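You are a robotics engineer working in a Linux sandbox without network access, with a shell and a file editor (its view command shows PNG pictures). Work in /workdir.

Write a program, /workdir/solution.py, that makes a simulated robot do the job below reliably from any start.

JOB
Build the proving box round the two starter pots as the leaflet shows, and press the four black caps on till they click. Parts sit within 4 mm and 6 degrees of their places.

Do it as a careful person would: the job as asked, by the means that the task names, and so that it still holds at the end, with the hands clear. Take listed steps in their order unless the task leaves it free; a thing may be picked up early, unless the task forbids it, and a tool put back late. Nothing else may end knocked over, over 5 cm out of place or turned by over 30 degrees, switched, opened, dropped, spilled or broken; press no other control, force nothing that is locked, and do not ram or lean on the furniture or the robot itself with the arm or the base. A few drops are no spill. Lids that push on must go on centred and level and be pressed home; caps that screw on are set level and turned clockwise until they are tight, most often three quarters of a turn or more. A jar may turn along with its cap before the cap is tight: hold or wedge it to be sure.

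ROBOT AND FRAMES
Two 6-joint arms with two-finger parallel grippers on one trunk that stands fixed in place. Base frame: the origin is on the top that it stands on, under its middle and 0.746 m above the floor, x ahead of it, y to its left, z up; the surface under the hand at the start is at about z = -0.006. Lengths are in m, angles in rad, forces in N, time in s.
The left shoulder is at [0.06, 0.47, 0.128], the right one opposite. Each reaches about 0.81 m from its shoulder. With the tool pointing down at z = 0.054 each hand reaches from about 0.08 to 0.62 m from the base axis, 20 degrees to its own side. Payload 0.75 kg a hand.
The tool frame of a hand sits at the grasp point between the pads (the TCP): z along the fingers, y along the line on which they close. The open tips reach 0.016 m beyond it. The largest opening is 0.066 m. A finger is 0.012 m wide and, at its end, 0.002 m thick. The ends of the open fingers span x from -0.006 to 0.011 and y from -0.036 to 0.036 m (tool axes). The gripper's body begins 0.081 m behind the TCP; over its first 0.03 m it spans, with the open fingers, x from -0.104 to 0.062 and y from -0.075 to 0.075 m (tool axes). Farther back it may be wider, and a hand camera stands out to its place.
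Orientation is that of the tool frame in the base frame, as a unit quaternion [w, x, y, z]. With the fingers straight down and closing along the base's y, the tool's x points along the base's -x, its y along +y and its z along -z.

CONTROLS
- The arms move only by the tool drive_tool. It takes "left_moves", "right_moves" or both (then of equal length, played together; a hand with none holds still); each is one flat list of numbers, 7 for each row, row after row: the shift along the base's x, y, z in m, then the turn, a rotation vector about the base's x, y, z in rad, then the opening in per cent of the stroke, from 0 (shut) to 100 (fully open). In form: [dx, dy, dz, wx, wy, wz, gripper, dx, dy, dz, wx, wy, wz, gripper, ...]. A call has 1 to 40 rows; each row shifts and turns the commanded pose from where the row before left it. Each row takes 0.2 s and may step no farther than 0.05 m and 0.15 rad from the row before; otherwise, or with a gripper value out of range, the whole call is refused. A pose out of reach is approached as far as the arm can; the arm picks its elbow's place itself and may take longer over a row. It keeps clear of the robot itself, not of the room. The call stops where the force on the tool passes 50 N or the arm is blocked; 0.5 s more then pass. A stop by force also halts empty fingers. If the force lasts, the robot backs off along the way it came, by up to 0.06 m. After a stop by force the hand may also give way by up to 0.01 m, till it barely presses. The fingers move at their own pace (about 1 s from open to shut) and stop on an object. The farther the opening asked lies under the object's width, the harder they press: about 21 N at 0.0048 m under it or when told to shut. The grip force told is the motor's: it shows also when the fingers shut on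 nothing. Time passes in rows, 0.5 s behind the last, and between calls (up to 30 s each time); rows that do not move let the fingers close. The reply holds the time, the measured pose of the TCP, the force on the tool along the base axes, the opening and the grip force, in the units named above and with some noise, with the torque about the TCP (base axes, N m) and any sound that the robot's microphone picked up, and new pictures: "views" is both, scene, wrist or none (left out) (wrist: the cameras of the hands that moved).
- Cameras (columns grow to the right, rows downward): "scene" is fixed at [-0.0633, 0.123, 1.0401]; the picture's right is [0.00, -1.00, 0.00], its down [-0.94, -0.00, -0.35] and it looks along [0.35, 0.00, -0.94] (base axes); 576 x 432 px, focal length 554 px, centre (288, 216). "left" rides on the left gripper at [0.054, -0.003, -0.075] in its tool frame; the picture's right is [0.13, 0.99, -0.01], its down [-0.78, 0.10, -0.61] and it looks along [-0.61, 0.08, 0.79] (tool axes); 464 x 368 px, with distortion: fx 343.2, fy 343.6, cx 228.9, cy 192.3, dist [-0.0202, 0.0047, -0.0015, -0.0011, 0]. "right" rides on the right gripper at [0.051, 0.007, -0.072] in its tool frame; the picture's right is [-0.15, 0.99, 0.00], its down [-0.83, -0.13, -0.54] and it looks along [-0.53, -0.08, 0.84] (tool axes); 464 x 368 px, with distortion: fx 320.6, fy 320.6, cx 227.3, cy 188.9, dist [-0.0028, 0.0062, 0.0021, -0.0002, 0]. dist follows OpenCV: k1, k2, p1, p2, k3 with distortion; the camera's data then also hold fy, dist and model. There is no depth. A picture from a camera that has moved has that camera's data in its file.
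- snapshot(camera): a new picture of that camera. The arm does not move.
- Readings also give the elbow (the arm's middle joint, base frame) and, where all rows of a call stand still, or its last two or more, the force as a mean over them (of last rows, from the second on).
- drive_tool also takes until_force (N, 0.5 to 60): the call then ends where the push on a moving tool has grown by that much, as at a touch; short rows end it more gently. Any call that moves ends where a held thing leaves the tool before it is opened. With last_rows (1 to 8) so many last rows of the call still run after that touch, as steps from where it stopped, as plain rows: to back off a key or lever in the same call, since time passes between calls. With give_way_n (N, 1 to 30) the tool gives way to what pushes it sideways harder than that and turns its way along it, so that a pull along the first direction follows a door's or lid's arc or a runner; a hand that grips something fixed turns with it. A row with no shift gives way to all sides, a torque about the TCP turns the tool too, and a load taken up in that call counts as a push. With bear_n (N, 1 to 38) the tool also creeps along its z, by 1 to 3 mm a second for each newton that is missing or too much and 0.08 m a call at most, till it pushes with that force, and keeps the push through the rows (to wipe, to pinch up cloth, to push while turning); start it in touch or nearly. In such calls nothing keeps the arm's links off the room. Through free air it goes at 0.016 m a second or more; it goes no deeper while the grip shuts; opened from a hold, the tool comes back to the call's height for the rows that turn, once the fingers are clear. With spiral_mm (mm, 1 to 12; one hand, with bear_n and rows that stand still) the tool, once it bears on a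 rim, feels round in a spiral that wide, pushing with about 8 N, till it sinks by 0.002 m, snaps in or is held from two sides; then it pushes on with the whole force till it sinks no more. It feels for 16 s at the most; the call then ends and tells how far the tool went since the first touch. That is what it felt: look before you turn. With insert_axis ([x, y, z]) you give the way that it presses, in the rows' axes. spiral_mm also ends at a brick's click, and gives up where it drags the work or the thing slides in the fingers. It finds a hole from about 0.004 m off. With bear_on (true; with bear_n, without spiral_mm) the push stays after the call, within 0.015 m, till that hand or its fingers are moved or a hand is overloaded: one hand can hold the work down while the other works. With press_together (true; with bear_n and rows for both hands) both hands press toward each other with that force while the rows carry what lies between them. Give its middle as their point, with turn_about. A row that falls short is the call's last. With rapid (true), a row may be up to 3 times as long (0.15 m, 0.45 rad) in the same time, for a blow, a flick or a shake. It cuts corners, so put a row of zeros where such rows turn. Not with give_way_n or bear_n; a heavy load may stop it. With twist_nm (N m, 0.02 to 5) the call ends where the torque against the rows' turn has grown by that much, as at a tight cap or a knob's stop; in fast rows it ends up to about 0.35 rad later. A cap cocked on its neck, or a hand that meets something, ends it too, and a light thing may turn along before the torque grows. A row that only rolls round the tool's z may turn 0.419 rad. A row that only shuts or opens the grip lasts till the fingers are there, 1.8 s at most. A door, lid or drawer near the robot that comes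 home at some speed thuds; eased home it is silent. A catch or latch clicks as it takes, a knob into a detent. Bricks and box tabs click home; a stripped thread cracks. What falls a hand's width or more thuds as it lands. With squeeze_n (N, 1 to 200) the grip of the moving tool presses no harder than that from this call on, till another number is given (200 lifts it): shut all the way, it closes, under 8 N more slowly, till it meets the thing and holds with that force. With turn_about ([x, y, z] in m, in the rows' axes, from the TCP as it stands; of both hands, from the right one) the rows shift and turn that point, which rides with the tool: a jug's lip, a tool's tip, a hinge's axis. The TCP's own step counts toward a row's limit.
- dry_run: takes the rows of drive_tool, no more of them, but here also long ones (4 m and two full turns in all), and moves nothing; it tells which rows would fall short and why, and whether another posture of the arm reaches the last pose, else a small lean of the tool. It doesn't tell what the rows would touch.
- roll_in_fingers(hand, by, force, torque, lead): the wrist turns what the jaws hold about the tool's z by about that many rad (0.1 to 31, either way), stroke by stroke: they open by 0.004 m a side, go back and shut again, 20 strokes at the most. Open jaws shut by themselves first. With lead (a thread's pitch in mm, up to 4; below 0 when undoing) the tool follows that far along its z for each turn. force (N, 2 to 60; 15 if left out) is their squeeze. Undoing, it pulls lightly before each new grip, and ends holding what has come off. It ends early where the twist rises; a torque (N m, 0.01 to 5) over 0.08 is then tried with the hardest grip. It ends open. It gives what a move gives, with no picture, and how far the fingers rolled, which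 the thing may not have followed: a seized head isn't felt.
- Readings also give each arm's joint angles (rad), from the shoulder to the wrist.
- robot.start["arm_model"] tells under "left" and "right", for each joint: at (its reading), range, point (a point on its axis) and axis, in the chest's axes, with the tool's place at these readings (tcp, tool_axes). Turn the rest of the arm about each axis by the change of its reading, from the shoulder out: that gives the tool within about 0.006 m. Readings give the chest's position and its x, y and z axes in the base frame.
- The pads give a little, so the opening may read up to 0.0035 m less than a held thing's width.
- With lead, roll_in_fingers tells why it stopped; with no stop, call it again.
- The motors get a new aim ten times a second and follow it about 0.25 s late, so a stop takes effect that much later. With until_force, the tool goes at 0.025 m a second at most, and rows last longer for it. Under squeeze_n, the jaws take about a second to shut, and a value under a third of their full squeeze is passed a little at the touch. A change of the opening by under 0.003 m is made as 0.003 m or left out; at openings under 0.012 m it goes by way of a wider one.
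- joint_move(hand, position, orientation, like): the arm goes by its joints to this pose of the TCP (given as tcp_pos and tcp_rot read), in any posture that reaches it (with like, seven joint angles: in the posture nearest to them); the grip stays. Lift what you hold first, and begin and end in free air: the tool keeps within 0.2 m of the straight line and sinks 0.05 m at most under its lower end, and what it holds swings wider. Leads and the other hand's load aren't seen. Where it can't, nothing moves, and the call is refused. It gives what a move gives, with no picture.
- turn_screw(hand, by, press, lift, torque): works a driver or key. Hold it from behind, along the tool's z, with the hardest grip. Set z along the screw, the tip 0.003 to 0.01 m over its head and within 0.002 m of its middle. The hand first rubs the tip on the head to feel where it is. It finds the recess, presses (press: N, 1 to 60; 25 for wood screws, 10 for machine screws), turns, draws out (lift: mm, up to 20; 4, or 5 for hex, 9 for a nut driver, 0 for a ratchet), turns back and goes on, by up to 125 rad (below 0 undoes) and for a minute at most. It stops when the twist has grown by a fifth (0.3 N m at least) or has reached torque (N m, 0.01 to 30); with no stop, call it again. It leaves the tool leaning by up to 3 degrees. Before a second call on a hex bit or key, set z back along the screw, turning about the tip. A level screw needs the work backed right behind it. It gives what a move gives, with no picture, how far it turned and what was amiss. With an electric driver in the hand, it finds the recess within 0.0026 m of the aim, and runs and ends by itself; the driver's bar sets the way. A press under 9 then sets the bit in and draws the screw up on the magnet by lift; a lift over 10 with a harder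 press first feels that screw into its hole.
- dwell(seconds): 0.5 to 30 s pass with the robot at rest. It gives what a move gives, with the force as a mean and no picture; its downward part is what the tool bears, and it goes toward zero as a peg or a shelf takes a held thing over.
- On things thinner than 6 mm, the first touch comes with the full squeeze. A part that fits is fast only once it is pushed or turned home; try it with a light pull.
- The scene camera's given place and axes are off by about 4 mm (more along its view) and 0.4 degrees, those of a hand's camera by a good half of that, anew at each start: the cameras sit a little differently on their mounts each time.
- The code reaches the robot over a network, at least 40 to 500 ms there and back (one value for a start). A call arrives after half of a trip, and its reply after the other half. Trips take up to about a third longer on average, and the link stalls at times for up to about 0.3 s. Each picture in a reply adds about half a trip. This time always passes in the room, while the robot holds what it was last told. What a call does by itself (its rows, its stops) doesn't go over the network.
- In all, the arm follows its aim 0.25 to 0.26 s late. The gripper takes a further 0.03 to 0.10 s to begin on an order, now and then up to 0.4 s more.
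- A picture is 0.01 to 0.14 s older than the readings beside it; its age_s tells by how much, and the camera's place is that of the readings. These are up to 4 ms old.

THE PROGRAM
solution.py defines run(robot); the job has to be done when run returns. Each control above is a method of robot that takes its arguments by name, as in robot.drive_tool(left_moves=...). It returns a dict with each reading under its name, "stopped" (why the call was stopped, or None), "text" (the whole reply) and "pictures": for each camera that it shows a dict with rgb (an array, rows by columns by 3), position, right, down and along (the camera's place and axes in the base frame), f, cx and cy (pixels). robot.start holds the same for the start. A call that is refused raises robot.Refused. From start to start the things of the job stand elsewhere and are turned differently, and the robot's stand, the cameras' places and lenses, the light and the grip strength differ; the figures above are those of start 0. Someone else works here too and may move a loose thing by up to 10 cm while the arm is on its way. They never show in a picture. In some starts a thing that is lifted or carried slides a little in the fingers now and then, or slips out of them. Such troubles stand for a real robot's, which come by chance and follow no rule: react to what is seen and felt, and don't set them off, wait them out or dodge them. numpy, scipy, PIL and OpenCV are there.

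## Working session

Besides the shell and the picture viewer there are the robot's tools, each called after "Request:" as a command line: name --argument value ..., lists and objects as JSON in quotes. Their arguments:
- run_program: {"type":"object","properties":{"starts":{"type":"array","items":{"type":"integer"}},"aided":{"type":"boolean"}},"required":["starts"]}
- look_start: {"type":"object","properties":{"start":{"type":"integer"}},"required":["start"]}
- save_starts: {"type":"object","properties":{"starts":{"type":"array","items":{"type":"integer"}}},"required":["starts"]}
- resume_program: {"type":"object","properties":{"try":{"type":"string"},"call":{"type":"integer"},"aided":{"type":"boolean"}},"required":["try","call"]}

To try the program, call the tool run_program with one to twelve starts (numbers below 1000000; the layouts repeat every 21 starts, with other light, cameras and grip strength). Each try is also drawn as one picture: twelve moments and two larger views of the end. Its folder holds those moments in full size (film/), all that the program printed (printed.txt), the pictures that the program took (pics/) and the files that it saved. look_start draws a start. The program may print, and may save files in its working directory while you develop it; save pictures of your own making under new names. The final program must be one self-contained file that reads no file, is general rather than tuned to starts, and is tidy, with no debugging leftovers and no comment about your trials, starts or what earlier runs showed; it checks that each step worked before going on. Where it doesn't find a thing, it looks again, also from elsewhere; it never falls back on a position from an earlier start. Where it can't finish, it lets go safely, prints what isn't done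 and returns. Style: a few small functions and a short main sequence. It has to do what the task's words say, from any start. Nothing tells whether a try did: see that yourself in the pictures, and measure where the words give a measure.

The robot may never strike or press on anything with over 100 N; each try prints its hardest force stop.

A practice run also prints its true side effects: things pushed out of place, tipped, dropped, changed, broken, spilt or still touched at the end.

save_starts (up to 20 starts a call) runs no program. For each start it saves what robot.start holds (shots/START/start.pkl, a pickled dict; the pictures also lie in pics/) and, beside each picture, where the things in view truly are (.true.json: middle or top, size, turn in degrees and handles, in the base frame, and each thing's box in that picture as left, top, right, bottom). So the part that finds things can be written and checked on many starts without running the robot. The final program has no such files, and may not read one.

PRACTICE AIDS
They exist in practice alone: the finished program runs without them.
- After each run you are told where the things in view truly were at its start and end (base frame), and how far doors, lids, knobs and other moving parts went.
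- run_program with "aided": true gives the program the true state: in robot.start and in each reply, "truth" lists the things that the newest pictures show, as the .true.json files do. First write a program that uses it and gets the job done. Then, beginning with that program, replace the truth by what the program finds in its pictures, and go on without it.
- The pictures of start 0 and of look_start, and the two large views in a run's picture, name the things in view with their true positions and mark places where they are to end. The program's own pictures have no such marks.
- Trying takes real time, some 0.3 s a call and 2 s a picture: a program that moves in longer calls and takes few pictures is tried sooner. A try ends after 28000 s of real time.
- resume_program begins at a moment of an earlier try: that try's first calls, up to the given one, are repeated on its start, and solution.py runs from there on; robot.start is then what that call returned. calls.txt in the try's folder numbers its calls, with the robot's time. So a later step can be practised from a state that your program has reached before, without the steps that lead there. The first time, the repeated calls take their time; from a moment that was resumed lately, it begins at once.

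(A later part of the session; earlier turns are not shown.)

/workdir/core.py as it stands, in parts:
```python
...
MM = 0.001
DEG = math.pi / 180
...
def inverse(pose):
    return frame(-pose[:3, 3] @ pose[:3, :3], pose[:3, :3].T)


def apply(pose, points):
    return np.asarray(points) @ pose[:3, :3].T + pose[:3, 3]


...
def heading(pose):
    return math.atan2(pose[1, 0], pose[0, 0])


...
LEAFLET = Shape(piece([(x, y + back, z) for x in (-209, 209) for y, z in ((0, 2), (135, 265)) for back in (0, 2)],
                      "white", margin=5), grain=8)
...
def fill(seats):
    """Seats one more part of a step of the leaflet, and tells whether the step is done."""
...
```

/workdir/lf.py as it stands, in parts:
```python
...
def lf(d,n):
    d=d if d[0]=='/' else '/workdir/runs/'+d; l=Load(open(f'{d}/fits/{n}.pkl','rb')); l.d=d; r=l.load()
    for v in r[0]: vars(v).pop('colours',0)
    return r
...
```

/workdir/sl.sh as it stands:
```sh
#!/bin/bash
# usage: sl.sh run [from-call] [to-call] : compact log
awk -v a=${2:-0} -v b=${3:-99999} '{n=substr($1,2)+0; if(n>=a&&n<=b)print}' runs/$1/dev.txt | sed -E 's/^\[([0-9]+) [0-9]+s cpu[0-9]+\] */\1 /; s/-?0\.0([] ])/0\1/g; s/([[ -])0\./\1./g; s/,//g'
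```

View /workdir/runs/015_start5/film.png

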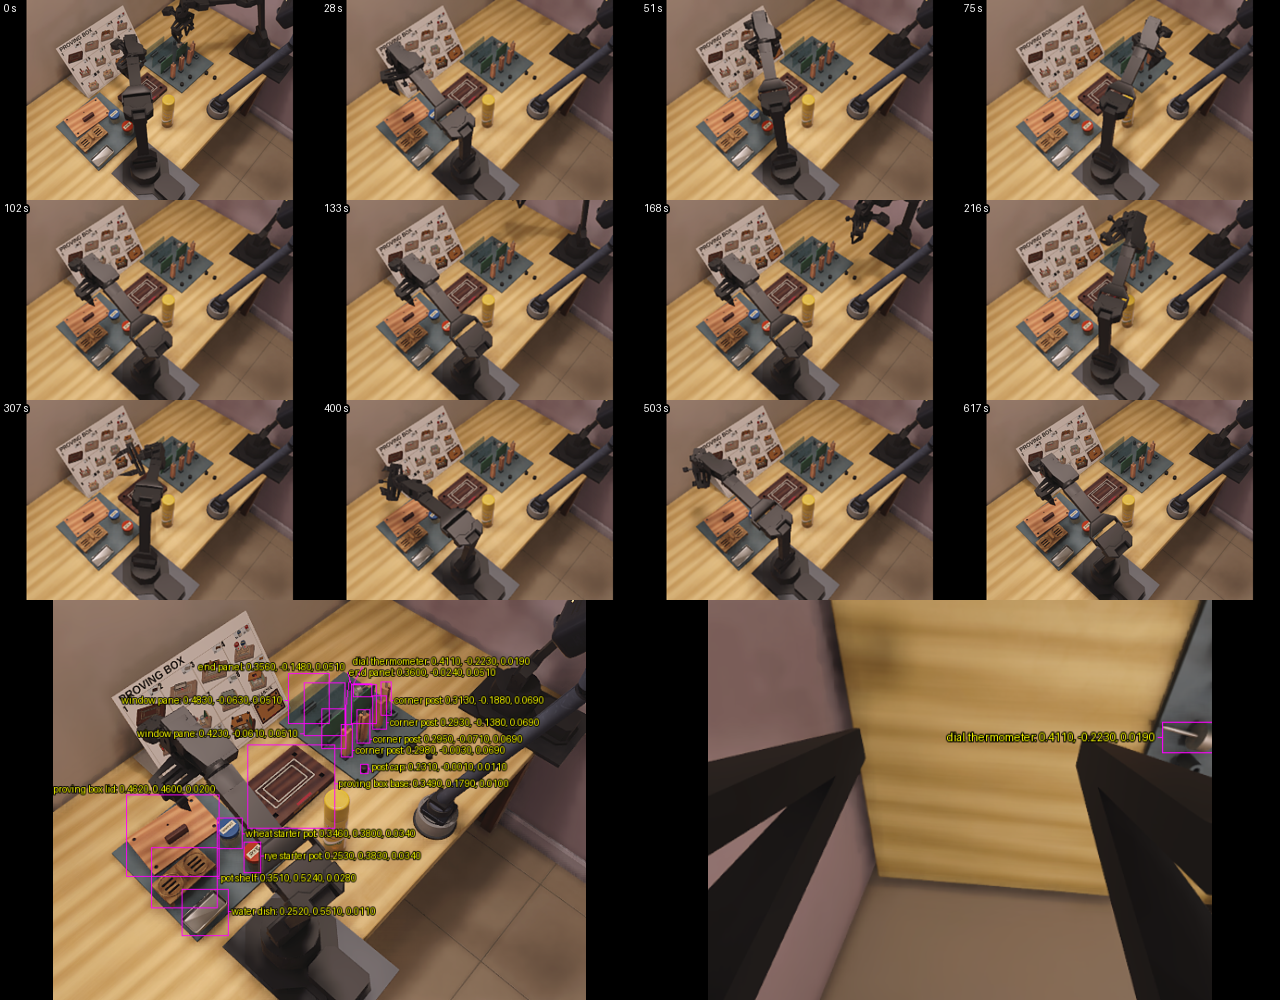

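```bash
cd /workdir && cat src/k_find.py
```

```text
# ---------------------------------------------------------------- finding things in pictures

BENCH = np.moveaxis(np.mgrid[-0.04:0.72:0.004, -0.76:0.76:0.004, :1], 0, -1)[:, :, 0]
SIGHTS = unit(np.array([cell for cell in itertools.product(range(-2, 3), repeat=3) if 2 in np.abs(cell)]))
EDGES, AHEAD, FACES = slice(0, 28), slice(28, 56), slice(56, 70)
SLANTS, BARE_SPREAD = 8, np.float32([0.25, 0.03, 0.05])

# Which of its own axes may point up where a part is laid out, and where it has fallen.
LAID = {THERMOMETER: (EX, -EZ, EZ)}
FALLEN = {POST: (EX, -EX, EY, -EY), CAP: (EX,), RYE: (EX, -EX, EY, -EY), WHEAT: (EX, -EX, EY, -EY)}
FAINT = (POST, PANEL, PANE, TUBE, LEAFLET)


@functools.cache
def sketches(shape):
    """For each line of sight: some points on the shape's edges, and some on its faces with their colours."""
    drawn = []
    for eye in shape.middle + SIGHTS * (0.35 + shape.radius):
        index = shape.contour(eye)
        toward = shape.points[index] - eye
        index = index[shape.cast(eye, unit(toward))[0] > norm(toward, axis=1) - 2 * MM]
        index = index[np.linspace(0, len(index) - 1, 28).astype(int)] if len(index) else np.zeros(28, int)
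        rays = unit(RANDOM.uniform(shape.low, shape.high, (200, 3)) - eye)
        reach, plane = shape.cast(eye, rays)
        hits = np.resize(np.flatnonzero(reach < np.inf), 14)
        material = shape.materials[shape.owner[plane[hits]]]
        if shape is PANE:
            material[::2] = MATERIAL["glass before table"]
        points = np.vstack([shape.points[index], (shape.points + shape.strides)[index], eye + (np.minimum(reach, 1) * rays.T).T[hits]])
        drawn.append((points - shape.middle, shaded(material, shape.planes[plane[hits], :3]), COLOUR_SPREADS[material]))
    return [np.array(item, np.float32) for item in zip(*drawn)]


class Study:
    """What a search needs to know of each pixel of a view."""

    def __init__(self, view, ground):
        self.view, self.colours, self.distances = view, view.colours.reshape(-1, 3), edge_distances(view)
        self.bare = (likeness(self.colours[:, None], ground, BARE_SPREAD).max(1) > 0.2) & (self.distances.min(0) > 16)
        self.hide([], 0)

    def hide(self, bodies, margin):
        """From now on, all that lies behind the robot, or behind or just before these bodies, counts as unseen."""
        view, (width, height) = self.view, self.view.size.tolist()
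        rays = view.rays(np.mgrid[1.5:height:4, 1.5:width:4][::-1].reshape(2, -1).T)
        reach = cast([body.frozen() for body in bodies], view.pose[:3, 3], rays).reach
        depths = np.minimum(reach, 9) * (rays @ view.pose[:3, 2]) - margin
        depths = cv2.resize(depths.reshape(-1, (width + 2) // 4), (width, height), interpolation=cv2.INTER_NEAREST)
        self.horizon = np.float16(np.where(view.covered(view.robot, 7), -9, depths)).ravel()

    def pixels(self, x, y, z):
        """For points in the camera's frame: their pixels' numbers, whether they are seen, their columns and rows."""
        (fx, fy), (cx, cy), (width, height) = (item.tolist() for item in (self.view.focal, self.view.centre, self.view.size))
        columns, rows = x / np.maximum(z, 0.001) * fx + cx, y / np.maximum(z, 0.001) * fy + cy
        inside = (columns > 3) & (columns < width - 4) & (rows > 3) & (rows < height - 4)
        numbers = ((rows + 0.5).astype(np.int32) * width + (columns + 0.5).astype(np.int32)) * inside
        return numbers, inside & (z < self.horizon.take(numbers)), columns, rows

    def look_up(self, points):
        return self.pixels(*np.moveaxis(apply(inverse(self.view.pose), points), -1, 0))[:2]


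def edge_distances(view):
    """For each slant and pixel: how many quarter pixels it is to an edge of that slant."""
    colours = view.colours / np.hypot((0.015, 0.009, 0.012), 2 * view.grain).astype(np.float32)
    colours[..., 1] = 1.7 * cv2.GaussianBlur(colours[..., 1], (0, 0), 1.2)
    across, down = (cv2.Sobel(colours, -1, *order, scale=12.5) for order in ((1, 0), (0, 1)))
    strongest = (across ** 2 + down ** 2).argmax(2)[..., None]
    across, down = (np.take_along_axis(slopes, strongest, 2)[..., 0] for slopes in (across, down))
    edges = cv2.Canny(across.astype(np.int16), down.astype(np.int16), 80, 150, L2gradient=True) > 0
    slants = np.arctan2(across, -down)
    distances = [cv2.distanceTransform(np.uint8(~edges | (abs(np.sin(slants - k * np.pi / SLANTS)) > 0.4)), cv2.DIST_L2, 3)
                 for k in range(SLANTS)]
    return (4 * np.minimum(distances, 63)).astype(np.uint8).reshape(SLANTS, -1)


def ground_colours(views):
    """The colours that the table and the mats have in these views."""
    colours, found = np.vstack([view.colours[::9, ::9].reshape(-1, 3) for view in views]), []
    for material in (MATERIAL["table"], MATERIAL["mat"]):
        colour = COLOURS[material]
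        for spread in np.geomspace(1.5 * COLOUR_SPREADS[material], BARE_SPREAD, 8):
            colour = np.average(colours, 0, likeness(colours, colour, 0.6 * spread) + 1e-12)
        found.append(colour)
    return np.float32(found)


def studied(views):
    grounds = {arm: ground_colours([view for view in views if view.arm is arm]) for arm in {view.arm for view in views}}
    return [Study(view, grounds[view.arm]) for view in views]


def likeness(colours, expected, spreads):
    return np.exp(((colours - expected) / spreads) ** 2 @ np.full(3, -0.15, np.float32))


def rough_scores(studies, part, middles, axes, blur):
    """For many poses of a part: how well the views show its edges and colours there."""
    sums, (points, colours, spreads) = np.zeros((4, len(middles))), sketches(part.shape)
    for study in studies:
        view, pose = study.view, study.view.pose
        local = np.float32((middles - pose[:3, 3]) @ pose[:3, :3])
        near = np.flatnonzero((local[:, 2] > 0.05) & view.shows(view.project(middles), -300 * part.shape.radius))
        turned = np.float32(part.scale * pose[:3, :3].T @ axes[near])
        sight = ((local[near, None] @ turned)[:, 0] @ SIGHTS.T).argmin(1)
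        numbers, shown, x, y = study.pixels(*(turned @ points[sight].swapaxes(1, 2) + local[near, :, None]).swapaxes(0, 1))
        slants = np.rint(np.arctan2(y[:, AHEAD] - y[:, EDGES], x[:, AHEAD] - x[:, EDGES]) * (SLANTS / np.pi))
        distances = study.distances[slants.astype(np.int32) % SLANTS, numbers[:, EDGES]]
        closeness = np.maximum(1 - distances / (4 + float(4 * blur * view.focal[0]) / local[near, 2:]), 0)
        alike = likeness(study.colours.take(numbers[:, FACES], 0), colours[sight], spreads[sight])
        terms = (closeness * shown[:, EDGES], shown[:, EDGES], alike * shown[:, FACES], shown[:, FACES])
        sums[:, near] += np.array([term.mean(1) for term in terms]) * (0.4 / norm(local[near], axis=1)) ** 2
    return sums[0] / (sums[1] + 0.3) * np.sqrt(sums[2] / (sums[3] + 0.3))


def busy_spots(studies):
    """The spots of the table near which something unknown seems to stand."""
    votes = np.zeros(BENCH.shape[:2])
    for study in studies:
        numbers, shown = study.look_up(BENCH)
        votes += shown * np.where(study.bare[numbers], -2, 1)
    return BENCH[cv2.dilate(np.uint8(votes > 0), np.ones((9, 9), np.uint8)) > 0]


def promising_spots(studies, part, spots, pitch):
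    """Those of these places for its middle that show the part's colours, best first. Over the box they lie higher."""
    for body in part.world.bodies:
        if body.shape in (BASE, LID):
            over = (abs(apply(inverse(body.pose), spots)) < body.shape.high * body.scale)[:, :2].all(1)
            top = body.pose[2, 3] + body.shape.pieces[0].corners[:, 2].max() * body.scale
            spots = np.vstack([spots, spots[over] + (top - part.world.table.pose[2, 3] - 3 * MM) * EZ])
    materials, votes = np.unique(part.shape.materials), np.zeros(len(spots))
    if part.shape is PANE:
        materials = [*materials, MATERIAL["glass before table"]]
    for study in studies:
        numbers, shown = study.look_up(spots)
        alike = likeness(study.colours[numbers[shown], None], COLOURS[materials] - 0.2 * EX, COLOUR_SPREADS[materials] + 0.1 * EX)
        votes[shown] += alike.max(1) - 0.35 - 0.2 * study.bare[numbers[shown]]
    spots = spots[np.argsort(-votes)[:(votes > 0).sum()]]
    return spots[np.sort(np.unique(np.floor(spots / pitch) @ (1, 1e3, 1e6), return_index=True)[1])]


def resting_poses(studies, part, ups, pitch):
    """A grid of the poses in which the part may rest, as its middles and axes."""
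    middles, axes, busy = [], [], busy_spots(studies) + part.world.table.pose[:3, 3] + MAT_TOP / 2 * MM * EZ
    for up in ups:
        lying = Rotation.align_vectors([EZ], [up])[0].as_matrix()
        corners = (part.shape.corners - part.shape.middle) @ lying.T * part.scale
        sweep = 2 * np.pi / (len(part.alike) if up[2] else 1)
        count = math.ceil(sweep * norm(corners[:, :2], axis=1).max() / (1.5 * pitch))
        spots = promising_spots(studies, part, busy - corners[:, 2].min() * EZ, pitch)[:30000 // count]
        for angle in np.arange(count) * sweep / count:
            middles.append(spots)
            axes.append(np.broadcast_to(rot(EZ * angle) @ lying, (len(spots), 3, 3)))
    return np.vstack(middles), np.vstack(axes)


def distinct(middles, scores, spacing, count):
    """The numbers of the best scores whose places lie apart."""
    chosen, left = [], np.argsort(-scores)
    while len(left) and len(chosen) < count:
        chosen.append(left[0])
        left = left[norm(middles[left] - middles[left[0]], axis=1) > spacing]
    return chosen


def likely_poses(studies, part, ups):
    """The poses at which the views look most like the part, best first."""
    radius = part.shape.radius
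    pitch = min(3 * MM + radius / 9, 25 * MM)
    middles, axes = resting_poses(studies, part, ups, pitch)
    if not len(middles):
        return []
    scores = np.concatenate([rough_scores(studies, part, middles[k:k + 3000], axes[k:k + 3000], 1.5 * pitch)
                             for k in range(0, len(middles), 3000)])
    sway = np.array([0.3, 0.3, 6 if part.shape is POST else 2]) / max(radius, 0.03)
    for blur, count in zip(np.geomspace(1.3 * pitch, 2 * MM, 7), (70, 35, 20, 15, 12, 12, 12)):
        best = np.repeat(distinct(middles, scores, 1.2 * pitch, count), 30)
        shifts, turns = 0.015 * blur * RANDOM.standard_normal((2, len(best), 3)) * (np.arange(len(best)) % 30)[:, None]
        middles, axes = middles[best] + shifts * (1, 1, 0.6), Rotation.from_rotvec(turns * sway).as_matrix() @ axes[best]
        scores = rough_scores(studies, part, middles, axes, blur)
        best = scores.reshape(-1, 30).argmax(1) + np.arange(0, len(best), 30)
        middles, axes, scores = middles[best], axes[best], scores[best]
    return [(scores[k], frame(middles[k], axes[k]) @ frame(-part.shape.middle * part.scale))
            for k in distinct(middles, scores, 2.2 * pitch, 12)]


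def colour_match(views, part):
    """How well the pixels on the part have the colours of its materials rather than of what is behind it."""
    matches = [np.zeros(3)]
    for view in views:
        points = RANDOM.permutation(part.cloud())[:300]
        pixels = view.project(points + 2.5 * MM * unit(part.middle - points))
        pixels, solids = np.rint(pixels[view.shows(pixels)]).astype(int), view.scenery(part)
        hits = [cast(solids[first:], view.pose[:3, 3], view.rays(pixels)) for first in (0, 1)]
        alike, behind = (likeness(view.colours[pixels[:, 1], pixels[:, 0]], shaded(hit.material, hit.normal),
                                  COLOUR_SPREADS[hit.material]) * (hit.solid >= 0) for hit in hits)
        matches.append(np.maximum(alike - 0.5 * behind, 0)[hits[0].solid == 0])
    return np.concatenate(matches).mean()


def clearest(views, part, count=5, least=2):
    """The views that show most of the part."""
    amounts = np.array([visible_edges(view, part).weight.sum() for view in views])
    return [views[k] for k in np.argsort(-amounts)[:count] if amounts[k] > least]


def levelled(pose, shape):
    """The pose turned about the part's middle till one of its axes is upright."""
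    up = pose[:3, abs(pose[2, :3]).argmax()]
    middle = frame(apply(pose, shape.middle))
    return middle @ turn(np.cross(up, EZ) * np.sign(up[2])) @ inverse(middle) @ pose


def face_grooves(views, post):
    """Turns a post's frame by quarter turns till its grooves are where the views show them; tells if it did."""
    rows = [(7.6, POST_TOP)] * 2 + [(10, height) for height in (108, 90, 70, 50)]
    spots = np.array([(x, y, z) for x, z in rows for y in (-6, 0, 6)]) * MM * post.scale
    spots = np.vstack([apply(post.pose @ turn(EZ * side * np.pi / 2), spots) for side in range(4)])
    grooved = np.zeros(4)
    for view in views:
        pixels, toward = view.project(spots), spots - view.pose[:3, 3]
        gaps = cast(view.scenery(post), view.pose[:3, 3], unit(toward)).reach - norm(toward, axis=1)
        seen = (view.shows(pixels) & (abs(gaps) < MM)).reshape(4, -1, 3).all(2)
        left, middle, right = np.log(view.sample(pixels) + 10).reshape(4, -1, 3, 3).transpose(2, 0, 1, 3)
        darkness = (np.minimum(left, right) - middle)[..., 0]
        width = norm(np.diff(pixels.reshape(4, -1, 3, 2), axis=2)[:, :, 0], axis=2)
        grooved += (seen * np.clip(width - 1.5, 0, 5) * np.clip(darkness - 0.05, -0.06, 0.12)).sum(1)
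    quarters = (grooved + np.roll(grooved, -1) + (0.1, 0, 0, 0)).argmax()
    post.relabel(turn(EZ * quarters * np.pi / 2))
    return quarters > 0


def try_pose(views, part, pose, tilt):
    """Fits the part from about this pose, and tells how well it matches the views then."""
    part.put(pose, part.world.table)
    girth = norm((part.cloud() - part.middle)[:, :2], axis=1).max()
    part.loosen(2 + part.shape.radius / 0.06, (tilt, tilt, 2 + 0.2 / girth), frame(part.middle))
    return fit(views, [part], 0).support * (0.9 if part.shape is PANE else math.sqrt(colour_match(views, part)))


def best_way(views, part, pose):
    """The best of the ways in which the part can stand at about this pose."""
    world, middle = part.world, frame(apply(pose, part.shape.middle * part.scale))
    part.put(pose, world.table)
    views, memory, trials = clearest(views, part), world.remember(), [SimpleNamespace(score=0)]
    if views and part.shape is POST:
        try_pose(views, part, pose, 2)
        face_grooves(views, part)
        pose = part.pose
        world.recall(memory)
    ways = [(levelled(pose, part.shape), 1), (pose, 4)]
    if part.shape in (LID, THERMOMETER):
        ways.append((middle @ turn(EZ * np.pi) @ inverse(middle) @ ways[0][0], 1))
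    for guess, tilt in ways if views else ():
        score = try_pose(views, part, guess, tilt) - 0.005 * tilt
        trials.append(SimpleNamespace(score=score, views=views, pose=part.pose, tilt=tilt))
        world.recall(memory)
    return max(trials, key=lambda trial: trial.score)


def overlaps(part, pose):
    """Whether another thing is known to be where the upper half of the part would be."""
    points = apply(pose, part.shape.cloud * part.scale)
    known = cKDTree(np.vstack([body.cloud() for body in part.world.bodies]), balanced_tree=False)
    gaps = known.query(points[points[:, 2] >= np.median(points[:, 2])], distance_upper_bound=7 * MM)[0]
    return np.isfinite(gaps).mean() > 0.3


def find(studies, shape, count, fallen=False):
    """Looks for so many more things of this shape, and adds those that it finds to the world."""
    views, world = [study.view for study in studies], studies[0].view.world
    probe, found = Part(world, shape), []
    for study in studies:
        study.hide([body for body in world.bodies if body.shape is not PANE], -0.05 if fallen else 0.04)
    guesses = likely_poses(studies, probe, LAID.get(shape, (EZ,)) + (FALLEN.get(shape, ()) if fallen else ()))
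    guesses = [pose for score, pose in guesses if score > 0.1 and not overlaps(probe, pose)]
    for way in sorted((best_way(views, probe, pose) for pose in guesses[:count + 3]), key=lambda way: -way.score):
        if len(found) < count and way.score > (0.38 if shape in FAINT else 0.45) and not overlaps(probe, way.pose):
            found.append(Part(world, shape))
            try_pose(way.views, found[-1], way.pose, way.tilt)
            if shape in (RYE, WHEAT) and heading(found[-1].pose) > 0:
                found[-1].relabel(turn(EZ * np.pi))
            world.bodies.append(found[-1])
    return found
```

```bash
cd /workdir && cat src/d_vision.py; cat dbg.py | head -50; ./sl.sh 015_start5 68 200 | grep FOUND
```

```text
# ---------------------------------------------------------------- pictures

OPPONENTS = np.array([[1 / 3, 1 / 3, 1 / 3], [1, -1, 0], [0, 1, -1]], np.float32)
PEAKS = 6


def camera_pose(picture):
    left, _, right = np.linalg.svd(np.c_[picture["right"], picture["down"], picture["along"]])
    return frame(picture["position"], left @ right)


class View(Body):
    """A picture of a hand's camera without its lens distortion, and where it was taken."""

    def __init__(self, arm, slack, picture):
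        super().__init__(arm.world, [arm.posture, slack, arm.mount])
        self.focal = np.array([picture["f"], picture.get("fy", picture["f"])])
        self.centre = np.array([picture["cx"], picture["cy"]]) - 0.5
        self.size = np.array(picture["rgb"].shape[1::-1])
        lens = np.r_[np.c_[np.diag(self.focal), self.centre], [EZ]]
        maps = cv2.initUndistortRectifyMap(lens, np.array(picture.get("dist", np.zeros(5)), float), None, lens,
                                           self.size.tolist(), cv2.CV_32FC1)
        self.rgb = cv2.remap(picture["rgb"], *maps, cv2.INTER_CUBIC, borderMode=cv2.BORDER_REPLICATE)
        self.arm, self.fingers = arm, arm.fingers_at(arm.posture, slack)
        self.robot = self.fingers + [body for other in arm.world.arms if other is not arm for body in other.limbs]
        smooth = colours_of(self.rgb)[::3]
        self.grain = np.median(abs(smooth[:, 2:] - smooth[:, :-2]), axis=(0, 1)) * 0.75 + 0.001

    def colours(self):
        """The picture in log opponent colours, with the black fingers as the standard."""
        colours = colours_of(self.rgb)
        return colours + np.float32((-1.6, 0.03, -0.02) - np.median(colours[self.covered(self.fingers)][::9], axis=0))

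    def covered(self, bodies, border=1):
        """The pixels that these bodies take up."""
        mask, toward = np.zeros(self.rgb.shape[:2], np.uint8), inverse(self.pose)[2]
        for body in bodies:
            for item in body.shape.pieces:
                corners = apply(body.pose, item.corners * body.scale)
                if (corners @ toward[:3] + toward[3]).min() > 5 * MM:
                    cv2.fillConvexPoly(mask, cv2.convexHull(np.rint(self.project(corners)).astype(np.int32)), 1)
        return cv2.dilate(mask, np.ones((border, border), np.uint8)) > 0

    def project(self, points):
        local = apply(inverse(self.pose), points)
        return local[..., :2] / np.maximum(local[..., 2:], 1e-4) * self.focal + self.centre

    def rays(self, pixels):
        return unit(np.c_[(pixels - self.centre) / self.focal, np.ones(len(pixels))]) @ self.pose[:3, :3].T

    def shows(self, pixels, border=3):
        return ((pixels > border) & (pixels < self.size - 1 - border)).all(-1)

    def sample(self, pixels):
        grid = pixels.reshape(len(pixels), -1, 2).astype(np.float32)
        values = cv2.remap(np.float32(self.rgb), grid, None, cv2.INTER_LINEAR, borderMode=cv2.BORDER_REPLICATE)
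        return values.reshape(*pixels.shape[:-1], 3)

    def scenery(self, body=None):
        """All that can hide something in this view; body comes first."""
        others = [other for other in self.world.bodies + self.robot if other is not body and other.shape is not PANE]
        return [item.frozen() for item in ([body] if body else []) + others]


def colours_of(rgb):
    return np.log(cv2.GaussianBlur(np.float32(rgb), (0, 0), 1.1) + 10) @ OPPONENTS.T


def shaded(material, normal):
    """The colour of a material on a face that looks this way."""
    return COLOURS[material] + 0.45 * (np.maximum(normal[..., 2:], 0) - 1) * EX


def subset(record, chosen):
    return SimpleNamespace(**{name: values[chosen] for name, values in vars(record).items()})


def joined(records):
    return SimpleNamespace(**{name: np.concatenate([vars(item)[name] for item in records])
                              for name in vars(records[0])})


# ---------------------------------------------------------------- fitting edges

def facing_edges(view, body):
    """The points on the body's outline and creases that lie in the picture."""
    shape, pose = body.shape, body.pose
    index = shape.contour(apply(inverse(pose), view.pose[:3, 3]) / body.scale)
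    points = apply(pose, shape.points[index] * body.scale)
    pixels = view.project(points)
    strides = view.project(points + shape.strides[index] @ pose[:3, :3].T * 0.01) - pixels
    edges = SimpleNamespace(index=index, points=points, pixels=pixels, length=100 * norm(strides, axis=1),
                            along=unit(strides), across=unit(strides[:, ::-1] * (-1, 1)))
    return subset(edges, view.shows(pixels) & (edges.length > 0.5))


def visible_edges(view, body):
    """The edge points that nothing hides, with the change of colour to be expected across them."""
    edges, eye = facing_edges(view, body), view.pose[:3, 3]
    count = len(edges.index)
    rays = view.rays(np.vstack([edges.pixels - 1.2 * edges.across, edges.pixels + 1.2 * edges.across]))
    hit = cast(view.scenery(body) if count else [], eye, rays)
    toward = np.tile(edges.points - eye, (2, 1))
    beyond = np.minimum(hit.reach, 9)[:, None] * rays - toward
    own = (hit.solid == 0) & (hit.piece == np.tile(body.shape.owner[body.shape.faces[edges.index, 0]], 2))
    level = abs((beyond * hit.normal).sum(1)) < 0.3 * MM
    clear = own | level | ((beyond * hit.normal).sum(1) < 0) & ((beyond * rays).sum(1) > -3 * MM) | (hit.solid < 0)
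    material, normal = hit.material.reshape(2, count), hit.normal.reshape(2, count, 3)
    alike = material[0] == material[1]
    flush = alike & level.reshape(2, count).all(0) & ((normal[0] * normal[1]).sum(1) > 0.8)
    colour = shaded(material, normal)
    edges.change, edges.doubt = colour[1] - colour[0], np.hypot(*COLOUR_SPREADS[material])
    edges.weight = np.minimum(edges.length / 5, 1) * np.where(alike, 0.4, 1)
    edges.stretch = np.clip(edges.length, 3, 9)
    if body.shape is PANE:
        inward = np.diff(own.reshape(2, count).astype(float), axis=0).T
        edges.change, edges.doubt = inward * (-0.2, -0.09, -0.02), np.tile((0.15, 0.05, 0.15), (count, 1))
        edges.stretch[:] = 18
        flush |= alike
    return subset(edges, own.reshape(2, count).any(0) & clear.reshape(2, count).all(0) & ~flush)


def find_peaks(view, edges, reach):
    """Adds the places and strengths of the picture's likeliest edges across each model point."""
    steps = np.arange(-reach - 3, reach + 3.1, 0.5)
    sideways = np.linspace(-0.5, 0.5, 1 + int(max(edges.stretch.max(), 9) / 2)) * edges.stretch[:, None]
    pixels = (edges.pixels[:, None, None] + steps[:, None, None] * edges.across[:, None, None]
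              + sideways[:, None, :, None] * edges.along[:, None, None])
    profile = cv2.GaussianBlur(view.sample(pixels).mean(2), (9, 1), 1.4)
    slope = (profile[:, 2:] - profile[:, :-2])[:, 4:-4]
    level = cv2.blur(profile, (25, 1))[:, 5:-5] + 10
    size = norm(slope @ OPPONENTS.T / view.grain, axis=2)
    before, here, after = size[:, :-2], size[:, 1:-1], size[:, 2:]
    places = steps[6:-6] + 0.25 * (after - before) / np.maximum(2 * here - before - after, 1e-6)
    change = (slope / level)[:, 1:-1] @ OPPONENTS.T
    power = ((change / view.grain) ** 2).sum(2) * np.maximum(edges.stretch[:, None] / 9, 1)
    probe = change / edges.doubt[:, None] ** 2
    agreement = (probe * edges.change[:, None]).sum(2) / (norm(probe * edges.doubt[:, None], axis=2) + 1e-9)
    strength = (0.7 * power ** 2 / (power ** 2 + 200) + 0.3 * power / (power + 200)) * np.minimum(2 * ndtr(agreement), 1)
    strength *= (here > before) & (here >= after)
    best = np.argsort(-strength, axis=1)[:, :PEAKS + int(reach / 5)]
    edges.strengths = np.take_along_axis(strength, best, 1).astype(np.float32)
    edges.places = np.clip(np.take_along_axis(places, best, 1), -99, 99).astype(np.float32)


def pixel_rates(view, body, edges):
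    """How far each edge point moves across its edge with each number of the state."""
    pose = view.pose
    local = apply(inverse(pose), edges.points)
    gains = edges.across * view.focal / local[:, 2:]
    gains = np.c_[gains, -(gains * local[:, :2]).sum(1) / local[:, 2]] @ pose[:3, :3].T
    rates = np.hstack([gains, np.cross(edges.points, gains)]) @ (body.motion() - view.motion())
    if body.sized:
        rates[:, body.world.size.slot] += (gains * (edges.points - body.pose[:3, 3])).sum(1, keepdims=True) / body.scale
    return rates, norm(gains, axis=1)


def expected_edges(views, bodies, modes):
    """The visible edge points of each body in each view, and what they would tell about the modes."""
    for view, body in itertools.product(views, bodies):
        edges = visible_edges(view, body)
        if len(edges.index):
            rates, pixels_per_metre = pixel_rates(view, body, edges)
            lines = body.shape.lines[edges.index]
            shared = np.maximum(np.bincount(lines, edges.weight)[lines], 3)
            bias = 0.25 ** 2 + (0.15 * MM * pixels_per_metre) ** 2
            edges.rates, edges.precision = rates @ modes, edges.weight / (0.4 ** 2 + 0.5 * shared * bias)
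            yield view, edges


def measure(views, bodies, modes, reach=None):
    """The expected edge points, each with the picture's edges near it."""
    pairs = list(expected_edges(views, bodies, modes))
    if not pairs:
        return None
    if reach is None:
        reach = int(np.clip(3 * max(np.quantile(norm(edges.rates, axis=1), 0.9) for _, edges in pairs), 4, 60))
    for view, edges in pairs:
        find_peaks(view, edges, reach)
    return joined([edges for _, edges in pairs])


def matches(edges, shifts, width):
    """For shifted edge points: how well they meet the picture's edges, and where those are."""
    pulls = edges.strengths * np.exp(-0.5 * np.minimum(((edges.places - shifts[..., None].astype(np.float32))
                                                        / width) ** 2, 50))
    sharp = pulls * pulls + 1e-12
    return pulls.max(-1), (sharp * edges.places).sum(-1) / sharp.sum(-1)


def settle(edges, guesses, origin, widths, weight):
    """Moves each guess to the best fit nearby; also gives the fits' precision matrices."""
    for width in widths:
        quality, goals = matches(edges, (guesses - origin) @ edges.rates.T, width)
        weighted = (weight * quality / (quality + 0.15))[:, None] * edges.rates.T / max(width, 1) ** 2
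        precisions = np.eye(len(origin)) + weighted @ edges.rates
        guesses = np.linalg.solve(precisions, weighted @ (goals + edges.rates @ origin)[..., None])[..., 0]
    return guesses, precisions


def best_guess(edges):
    """Searches all that the filter holds possible for the best fit."""
    count = edges.rates.shape[1]
    blur = np.quantile(norm(edges.rates, axis=1), 0.9)
    share = min(1, 350 / len(edges.index))
    edges = subset(edges, RANDOM.random(len(edges.index)) < share)
    width = np.clip(blur / 4, 1, 3.5)
    guesses = RANDOM.standard_normal((int(np.clip(40 * blur ** 2, 100, 6000)), count))
    guesses *= RANDOM.uniform(0.3, 1.3, (len(guesses), 1))
    table = matches(edges, np.arange(-64, 65)[:, None] * np.ones(len(edges.index)), width)[0]
    cells = np.clip(guesses @ edges.rates.T + 64.5, 0, 128).astype(int)
    scores = table[cells, np.arange(len(edges.index))] @ edges.weight
    guesses = np.vstack([np.zeros(count), guesses[np.argsort(-scores)[:int(np.clip(5 * blur, 6, 40))]]])
    guesses = settle(edges, guesses, np.zeros(count), np.geomspace(width + 0.5, 0.9, 7), edges.weight)[0]
    scores = matches(edges, guesses @ edges.rates.T, 0.9)[0] @ edges.weight / share - 0.5 * (guesses ** 2).sum(1)
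    return guesses[scores.argmax()]


def free_modes(views, bodies):
    """The independent ways, each of one standard deviation, in which the state can change these views."""
    world = bodies[0].world
    motions = [item.motion() for item in [*views, *bodies]]
    rows = np.vstack([world.size.rows() * 0.1] + [motion - motions[0] for motion in motions[1:]])
    values, vectors = np.linalg.eigh(rows @ world.covariance @ rows.T)
    keep = values >= min(1e-9, values[-1])
    return world.covariance @ rows.T @ vectors[:, keep] / np.sqrt(values[keep])


def fit(views, bodies, needed=0.45):
    """Fits the bodies to the views and updates the filter if enough of their edges are found."""
    world = bodies[0].world
    memory, modes = world.remember(), free_modes(views, bodies)
    result = SimpleNamespace(good=False, support=0.0, amount=0.0, surprise=0.0)
    edges = measure(views, bodies, modes)
    if edges is None or edges.weight.sum() < 4:
        return result
    guess, origin = best_guess(edges), np.zeros(modes.shape[1])
    for _ in range(3):
        if abs(edges.rates @ (guess - origin)).max() > 1.5:
            world.recall(memory, modes @ guess)
            edges, origin = measure(views, bodies, modes, 5), guess
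        if edges is None:
            world.recall(memory)
            return result
        (guess,), (precision,) = settle(edges, guess[None], origin, (1.3, 1.0, 0.8), edges.precision)
    result.amount, result.surprise = edges.weight.sum(), norm(guess)
    result.support = matches(edges, edges.rates @ (guess - origin), 1.0)[0] @ edges.weight / result.amount
    result.good = result.support >= needed and result.amount >= 4
    world.recall(memory, modes @ guess if result.good else None)
    if result.good:
        world.covariance -= modes @ (np.eye(len(guess)) - np.linalg.inv(precision)) @ modes.T
    return result
import os; os.system('python3 /workdir/build.py')
from core import *
from tools import *
import time
np.set_printoptions(precision=2,suppress=True,linewidth=170)
def overlay(v,bodies,k=2,crop=None,gain=1,flip=True):
    im=up((255*np.clip(v.rgb*gain/255,0,1)**.8).astype(np.uint8),k); U=[]
    for b in bodies:
        e=visible_edges(v,b)
        for p,a,w in zip(e.pixels,e.along,e.weight):
            c=(p+.5)*k-.5; cv2.line(im,tuple(np.round((c-a*1)*16).astype(int)),tuple(np.round((c+a*1)*16).astype(int)),(0,255,255),1,cv2.LINE_AA,4)
    if crop is not None:
        c=(v.project(crop[0])*k).astype(int); h=crop[1]; c=np.clip(c,h,v.size*k-h).astype(int); im=im[c[1]-h:c[1]+h,c[0]-h:c[0]+h]
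    return np.ascontiguousarray(im[::-1,::-1]) if v.arm and flip else im
SH={'proving box base':'BASE','water dish':'DISH','pot shelf':'SHELF','rye starter pot':'RYE','wheat starter pot':'WHEAT','corner post':'POST','window pane':'PANE','end panel':'PANEL','proving box lid':'LID','dial thermometer':'THERMOMETER','post cap':'CAP'}
79 FOUND DISH  [59 50 49 43] [664.5 355.4 11.2]t0
90 FOUND DISH  [53 34 27 23] [695.9 338.6 5.5]t0
102 FOUND DISH  [63 55 53 53] [707.8 329.7 -4.6]t2
113 FOUND DISH  [60 59 43 40] [596.1 331.8 -2.6]t12
125 FOUND DISH  [46 39 37 35] [709.4 334.3 -.1]t2
134 FOUND DISH  [51 49 49 30] [679.4 357.6 2.9]t1
147 FOUND DISH  [56 51 49 45] [611.8 354.7 -.2]t20
```

```bash
cd /workdir && cat > t32.py <<'E'
from lf import *
import glob,re
for d in sorted(glob.glob('runs/01[45]_start*')):
    run=d[5:]; f=sorted(glob.glob(d+'/fits/fill*.pkl'),key=lambda s:int(re.findall(r'fill(\d+)',s)[0]))[0]
    S,_=lf(run,os.path.basename(f)[:-4]); b=S[0].ground; w=b.world
    L=[x for x in w.bodies if x.shape is LEAFLET]
    print(run,[l.split(']',1)[1].strip()[:34] for l in open(d+'/dev.txt') if 'LEAFLET' in l],*[((inverse(b.pose)@x.pose)[:3,3]/MM).round().tolist()+[round((heading(x.pose)-heading(b.pose))/DEG)] for x in L],'maxv %.0f'%max(apply(inverse(b.pose),x.middle)[1]/MM for x in w.bodies if x.shape is not LEAFLET))
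E
python3 t32.py
```

```text
Traceback (most recent call last):
  File "/workdir/t32.py", line 4, in <module>
    run=d[5:]; f=sorted(glob.glob(d+'/fits/fill*.pkl'),key=lambda s:int(re.findall(r'fill(\d+)',s)[0]))[0]
                 ~~~~~~~~~~~~~~~~~~~~~~~~~~~~~~~~~~~~~~~~~~~~~~~~~~~~~~~~~~~~~~~~~~~~~~~~~~~~~~~~~~~~~~^^^
IndexError: list index out of range
```

```bash
cd /workdir && for s in 6 8; do ./sl.sh 015_start$s 600 | grep -E "PUSH|bear|heard|FINAL cap" | cut -c1-210 | head -34; echo; done
```

```text
754 FINAL cap 3 ok [-.5 -.4 1.9][-.5 .5 0] doubt .59
787 FINAL cap 2 ok [-.5 -.2 1.3][.1 -.5 0] doubt .55
813 FINAL cap 1 ok [-.4 .1 1.5][.5 -.4 -.2] doubt .50
841 FINAL cap 4 ok [.1 .1 1.2][.4 0 -.2] doubt .54
841 PUSH cap 4
865 bear lean22 [-.6 -1.1 2.2] 3:1.0 4:1.8 8:1.9 9:2.1 12:1.7 16:1.7 21:2.0 22:1.8 25:2.0 28:1.6 31:1.5 35:1.6 37:1.9 39:2.0 3:0.4
868 FINAL cap 4 ok [.5 .2 2.3][.1 .1 0] doubt .56
868 PUSH cap 2
884 TEXT heard: snap
885 bear lean1 [-.9 -1.0 .6] 2:0.4 3:0.3 5:0.3 11:0.3 13:0.4 17:0.1 20:0.1 -3:0.7
888 FINAL cap 2 ok [.6 -.2 .3][.5 .4 .1] doubt .55
888 PUSH cap 1
905 TEXT heard: snap
906 bear lean0 [.4 .9 .1] 2:0.8 4:0.6 7:0.6 13:0.6 15:0.4 16:0.7 20:0.4 18:1.1 24:0.5 26:0.3 -2:0.4
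909 FINAL cap 1 ok [0 .4 .1][.1 -.6 0] doubt .57
909 PUSH cap 3
931 bear lean15 [-.1 -1.0 1.8] 1:1.1 5:0.9 7:1.3 12:1.6 14:1.4 16:1.7 19:1.5 23:1.5 26:1.5 28:1.8 31:1.6 35:1.7 36:1.6 38:1.9 4:2.0
934 FINAL cap 3 ok [0 -.1 1.4][.4 -.4 -.2] doubt .65
934 PUSH cap 3
956 bear lean15 [1.3 -.3 2.2] 3:0.7 6:0.4 12:0.8 10:1.7 15:1.8 18:1.7 20:2.0 22:2.2 25:2.0 28:2.4 28:2.1 32:2.1 35:2.3 40:2.1 6:0.3
959 FINAL cap 3 ok [.1 0 1.4][.4 -.3 -.1] doubt .66
959 PUSH cap 4
981 bear lean23 [1.4 -.7 1.9] 2:0.6 7:1.2 9:1.7 12:1.8 14:2.0 17:2.0 21:1.9 23:1.8 25:1.9 28:2.0 29:1.7 33:1.8 37:1.8 39:1.8 2:0.5
984 FINAL cap 4 ok [.2 0 2.0][.2 -.1 -.2] doubt .64
984 PUSH cap 4
1006 bear lean23 [.2 .7 1.9] 2:1.1 6:1.4 9:1.3 12:1.7 13:1.9 17:1.7 21:1.5 25:1.6 26:2.1 29:2.2 30:2.5 33:2.2 38:2.2 41:2.2 4:2.4
1009 FINAL cap 4 ok [.3 .4 1.6][.2 0 -.2] doubt .65
1009 PUSH cap 3
1031 bear lean15 [.3 .6 2.4] 4:0.2 6:0.3 9:0.4 10:1.9 13:1.9 16:2.0 18:2.2 22:2.0 26:1.8 28:2.2 31:2.2 32:2.3 36:2.1 40:2.2 3:0.9
1034 FINAL cap 3 ok [.2 .1 1.3][.3 0 -.1] doubt .69
1034 PUSH cap 4
1056 bear lean22 [.6 .6 1.9] 2:0.6 5:1.4 8:1.6 10:1.9 13:1.8 16:1.9 20:2.0 22:1.9 24:1.7 29:1.6 31:2.1 34:2.2 35:2.2 40:2.2 3:0.5
1059 FINAL cap 4 ok [.5 .4 1.9][0 .1 0] doubt .70
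1059 PUSH cap 3

773 FINAL cap 2 ok [-.2 .2 1.4][-.9 .6 -.2] doubt .53
805 FINAL cap 1 ok [-.2 .1 1.4][-.4 .2 .1] doubt .63
854 FINAL cap 3 ok [-.2 -.5 1.7][-.6 .5 0] doubt .76
881 FINAL cap 4 ok [.1 .3 1.4][0 -.1 0] doubt .60
881 PUSH cap 4
905 bear lean22 [1.1 -.9 3.0] 3:0.6 7:0.7 9:1.7 12:1.6 13:2.7 16:2.2 19:2.5 22:2.6 24:2.2 27:1.9 29:2.0 33:1.9 36:1.9 38:2.2 4:0.7
908 FINAL cap 4 ok [-.1 .6 1.6][.2 0 -.2] doubt .60
908 PUSH cap 3
931 bear lean7 [0 1.4 1.1] 1:0.9 2:0.9 6:0.5 10:0.7 15:0.9 16:1.4 20:1.2 21:1.5 24:1.3 26:1.4 29:1.3 34:1.6 37:1.5 36:1.8 7:1.1
934 FINAL cap 3 ok [-.1 -.7 .7][-.9 .7 -.1] doubt .78
934 PUSH cap 1
956 bear lean8 [.6 -.8 1.7] 2:0.9 3:1.0 7:1.0 8:2.1 13:1.0 16:0.9 19:1.0 22:1.0 24:1.5 26:1.2 29:1.1 32:1.2 37:1.1 41:0.9 1:0.8
959 FINAL cap 1 ok [-.2 -.1 2.2][.4 -.1 -.2] doubt .57
959 PUSH cap 2
978 TEXT heard: snap
979 bear lean0 [.2 .1 1.4] 2:0.7 3:0.6 8:0.2 12:0.1 13:0.1 18:0.1 19:0.2 22:0.2 26:0.1 28:0.1 30:0.2 3:0.3
982 FINAL cap 2 ok [0 .3 .7][.3 .4 -.2] doubt .57
982 PUSH cap 3
1004 bear lean7 [.7 1.0 1.7] 4:0.4 6:0.2 10:0 12:0.3 15:0.3 17:1.3 20:1.4 23:1.5 25:1.6 26:1.7 29:1.7 32:1.6 35:1.6 36:1.6 3:0.9
1007 FINAL cap 3 ok [.3 -.5 1.1][-1.1 .7 0] doubt .68
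1007 PUSH cap 1
1029 bear lean8 [.9 .6 1.9] 4:0.2 7:0.3 10:0 12:0.6 17:2.0 17:2.2 18:2.6 21:2.0 24:2.0 26:1.8 29:1.6 35:1.2 35:1.3 37:1.3 5:1.3
1032 FINAL cap 1 ok [-.3 .1 1.8][.5 .1 -.2] doubt .52
1032 PUSH cap 4
1054 bear lean23 [-.2 .4 3.3] 2:1.7 5:1.9 5:2.2 11:1.9 14:1.8 16:1.5 19:1.8 24:1.9 24:2.1 26:2.4 30:2.6 33:1.7 36:1.8 40:1.7 3:1.5
1057 FINAL cap 4 ok [-.2 .2 1.7][.1 -.1 -.2] doubt .64
1057 PUSH cap 4
1080 bear lean23 [-.6 .7 3.2] 4:0.3 5:1.5 9:1.6 12:2.4 13:2.2 16:2.2 20:2.1 23:1.5 25:2.1 28:2.0 31:1.9 33:2.6 35:2.3 37:2.6 4:0.4
1083 FINAL cap 4 ok [-.2 .2 1.8][.2 -.1 -.1] doubt .61
1083 PUSH cap 1
1106 bear lean8 [.8 1.0 2.5] 5:0 10:0.1 11:0.5 11:0.6 14:1.7 18:1.7 19:1.9 21:1.7 23:1.6 28:1.6 29:1.4 32:1.5 36:1.4 38:1.4 5:0.2
1109 FINAL cap 1 ok [-.2 .4 .9][.3 -.1 -.1] doubt .59
1109 PUSH cap 3
1130 TEXT heard: snap
```

```bash
cd /workdir && sed -i 's/01\[45\]/015/' t32.py && python3 t32.py; for s in 0 10 13; do ./sl.sh 015_start$s 500 | grep -E "bear" | cut -c1-210 ; echo; done;  ./sl.sh 015_start8 1125 | grep -E "PUSH|bear" | cut -c1-210
```

```text
015_start0 ['FOUND LEAFLET  [68, 24, 13, 12] [6'] [0.0, 188.0, 3.0, 0] maxv 147
015_start10 ['FOUND LEAFLET  [67, 28, 19, 15] [5'] [1.0, 187.0, 4.0, 0] maxv 168
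015_start13 ['FOUND LEAFLET  [64, 18, 17, 16] [6'] [0.0, 195.0, 5.0, 0] maxv 145
015_start4 ['FOUND LEAFLET  [56, 25, 21, 11] [6'] [-1.0, 191.0, 1.0, 1] maxv 142
015_start5 ['FOUND LEAFLET  [63, 28, 17, 15] [6'] [0.0, 188.0, 4.0, 0] maxv 142
015_start6 ['FOUND LEAFLET  [62, 18, 13, 12] [6'] [1.0, 188.0, 4.0, 0] maxv 136
015_start8 ['FOUND LEAFLET  [65, 34, 23, 19] [5'] [-0.0, 189.0, 1.0, 0] maxv 135
015_start9 ['FOUND LEAFLET  [63, 25, 18, 12] [6'] [16.0, 199.0, 2.0, 0] maxv 146
663 bear lean15 [.2 -.2 1.8] 0:1.4 4:1.4 7:1.0 10:1.6 15:1.5 16:1.7 19:1.7 23:1.8 23:1.7 29:1.4 28:2.0 33:1.9 35:1.7 37:1.8 4:1.7
686 bear lean0 [1.0 -1.7 .3] 3:0.3 4:0.4 13:0.5 14:0.5 16:0.4 19:0.5 21:0.4 23:0.5 24:0.9 26:1.1 28:0.7 -1:1.2
709 bear lean0 [-.5 .6 .4] 3:0.2 4:0.2 9:0 9:0.1 15:0.1 17:0.1 20:0.1 22:0.1 24:0.1 28:0.8 0:0.2
735 bear lean7 [0 -.8 .7] 2:0.6 3:1.1 7:0.9 9:1.3 14:1.4 18:1.2 20:1.1 23:1.2 25:1.0 28:1.0 30:1.1 33:1.0 36:1.0 38:0.8 1:0.7
761 bear lean15 [.4 -.2 1.9] 0:0.8 5:0.9 6:1.7 10:2.0 13:1.7 16:1.5 19:1.5 21:1.6 24:1.8 29:1.6 29:2.1 32:2.1 34:1.9 36:2.0 4:0.5
786 bear lean15 [.1 -1.6 2.0] 2:1.1 5:0.9 8:1.3 12:1.0 13:1.9 16:1.9 18:2.1 23:2.2 24:2.0 27:1.7 28:1.8 33:1.7 36:1.7 39:1.6 4:1.0

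736 bear lean7 [1.0 -.1 1.1] -1:1.8 1:0.8 6:0.6 9:0.5 13:0.2 16:0.1 18:1.2 20:1.2 23:1.3 30:1.2 30:1.1 36:0.6 -1:0.2
760 bear lean15 [.5 1.7 2.4] 3:0 3:1.2 6:1.4 14:0.4 14:1.4 16:1.5 18:1.7 22:1.6 25:1.3 24:1.2 2:0.7
780 bear lean8 [1.8 1.4 1.6] 7:0.2 3:1.6 6:1.3 8:2.3 13:1.5 17:1.4 18:1.2 19:1.5 23:1.2 1:0.7
801 bear lean1 [.3 .1 .5] 2:0.6 4:0.3 6:0.6 10:0.7 13:0.6 17:0.5 19:0.5 21:0.3 23:0.5 28:0.4 -3:0.3

736 bear lean1 [.4 -.3 .5] 6:0.5 8:0.7 8:0.6 8:0.3 0:0.3
751 bear lean0 [1.2 .7 1.6] 2:0.6 3:0.9 5:1.1 7:1.1 3:0.8
777 bear lean22 [.1 -.4 2.1] 4:1.1 6:1.4 7:2.1 11:2.4 14:2.1 16:2.1 20:2.1 23:2.2 26:2.5 27:2.0 29:2.0 33:1.7 36:1.7 38:1.1 3:0.6
794 bear lean7 [.8 -.4 .7] 2:0.7 6:0.2 5:1.6 11:1.3 12:1.2 0:1.6

1131 bear lean7 [.1 .7 1.5] 6:0.6 7:0.7 9:0.7 10:0.7 15:1.2 16:1.3 19:1.2 21:1.3 24:1.5 29:1.2 28:1.5 31:1.4 36:1.4 35:0.5 1:0.3
1134 PUSH cap 1
1157 bear lean8 [.6 -.5 1.6] 6:0.2 5:1.0 8:0.5 10:1.9 16:1.7 15:1.9 21:2.0 21:1.9 26:1.6 28:1.6 30:1.3 32:1.5 36:1.5 38:1.5 5:0.5
1160 PUSH cap 4
1183 bear lean22 [.5 .8 3.4] 0:1.3 4:1.2 8:1.8 12:1.9 16:1.2 16:1.3 22:1.3 22:2.0 26:2.4 27:2.7 30:2.7 32:2.5 35:2.1 39:2.1 4:2.7
1186 PUSH cap 1
1209 bear lean7 [.9 .6 2.3] 2:0.3 8:0.3 9:1.0 10:1.6 12:1.4 16:1.5 20:1.2 21:1.1 25:0.7 27:1.0 29:1.2 32:1.3 37:1.2 36:1.4 3:0.4
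1212 PUSH cap 4
1234 bear lean22 [-.6 .4 3.2] 6:0.5 8:0.2 11:1.7 9:2.8 15:2.6 16:2.1 20:2.3 22:1.7 26:1.7 27:2.1 31:1.8 36:1.7 36:2.1 37:2.8 5:0.8
1237 PUSH cap 4
1259 bear lean23 [.3 .7 3.5] 4:0.1 8:0.9 11:1.1 10:3.1 14:2.7 17:2.7 18:2.1 22:2.4 27:2.4 28:2.4 31:2.0 34:2.0 37:2.2 40:2.0 4:0.8
```

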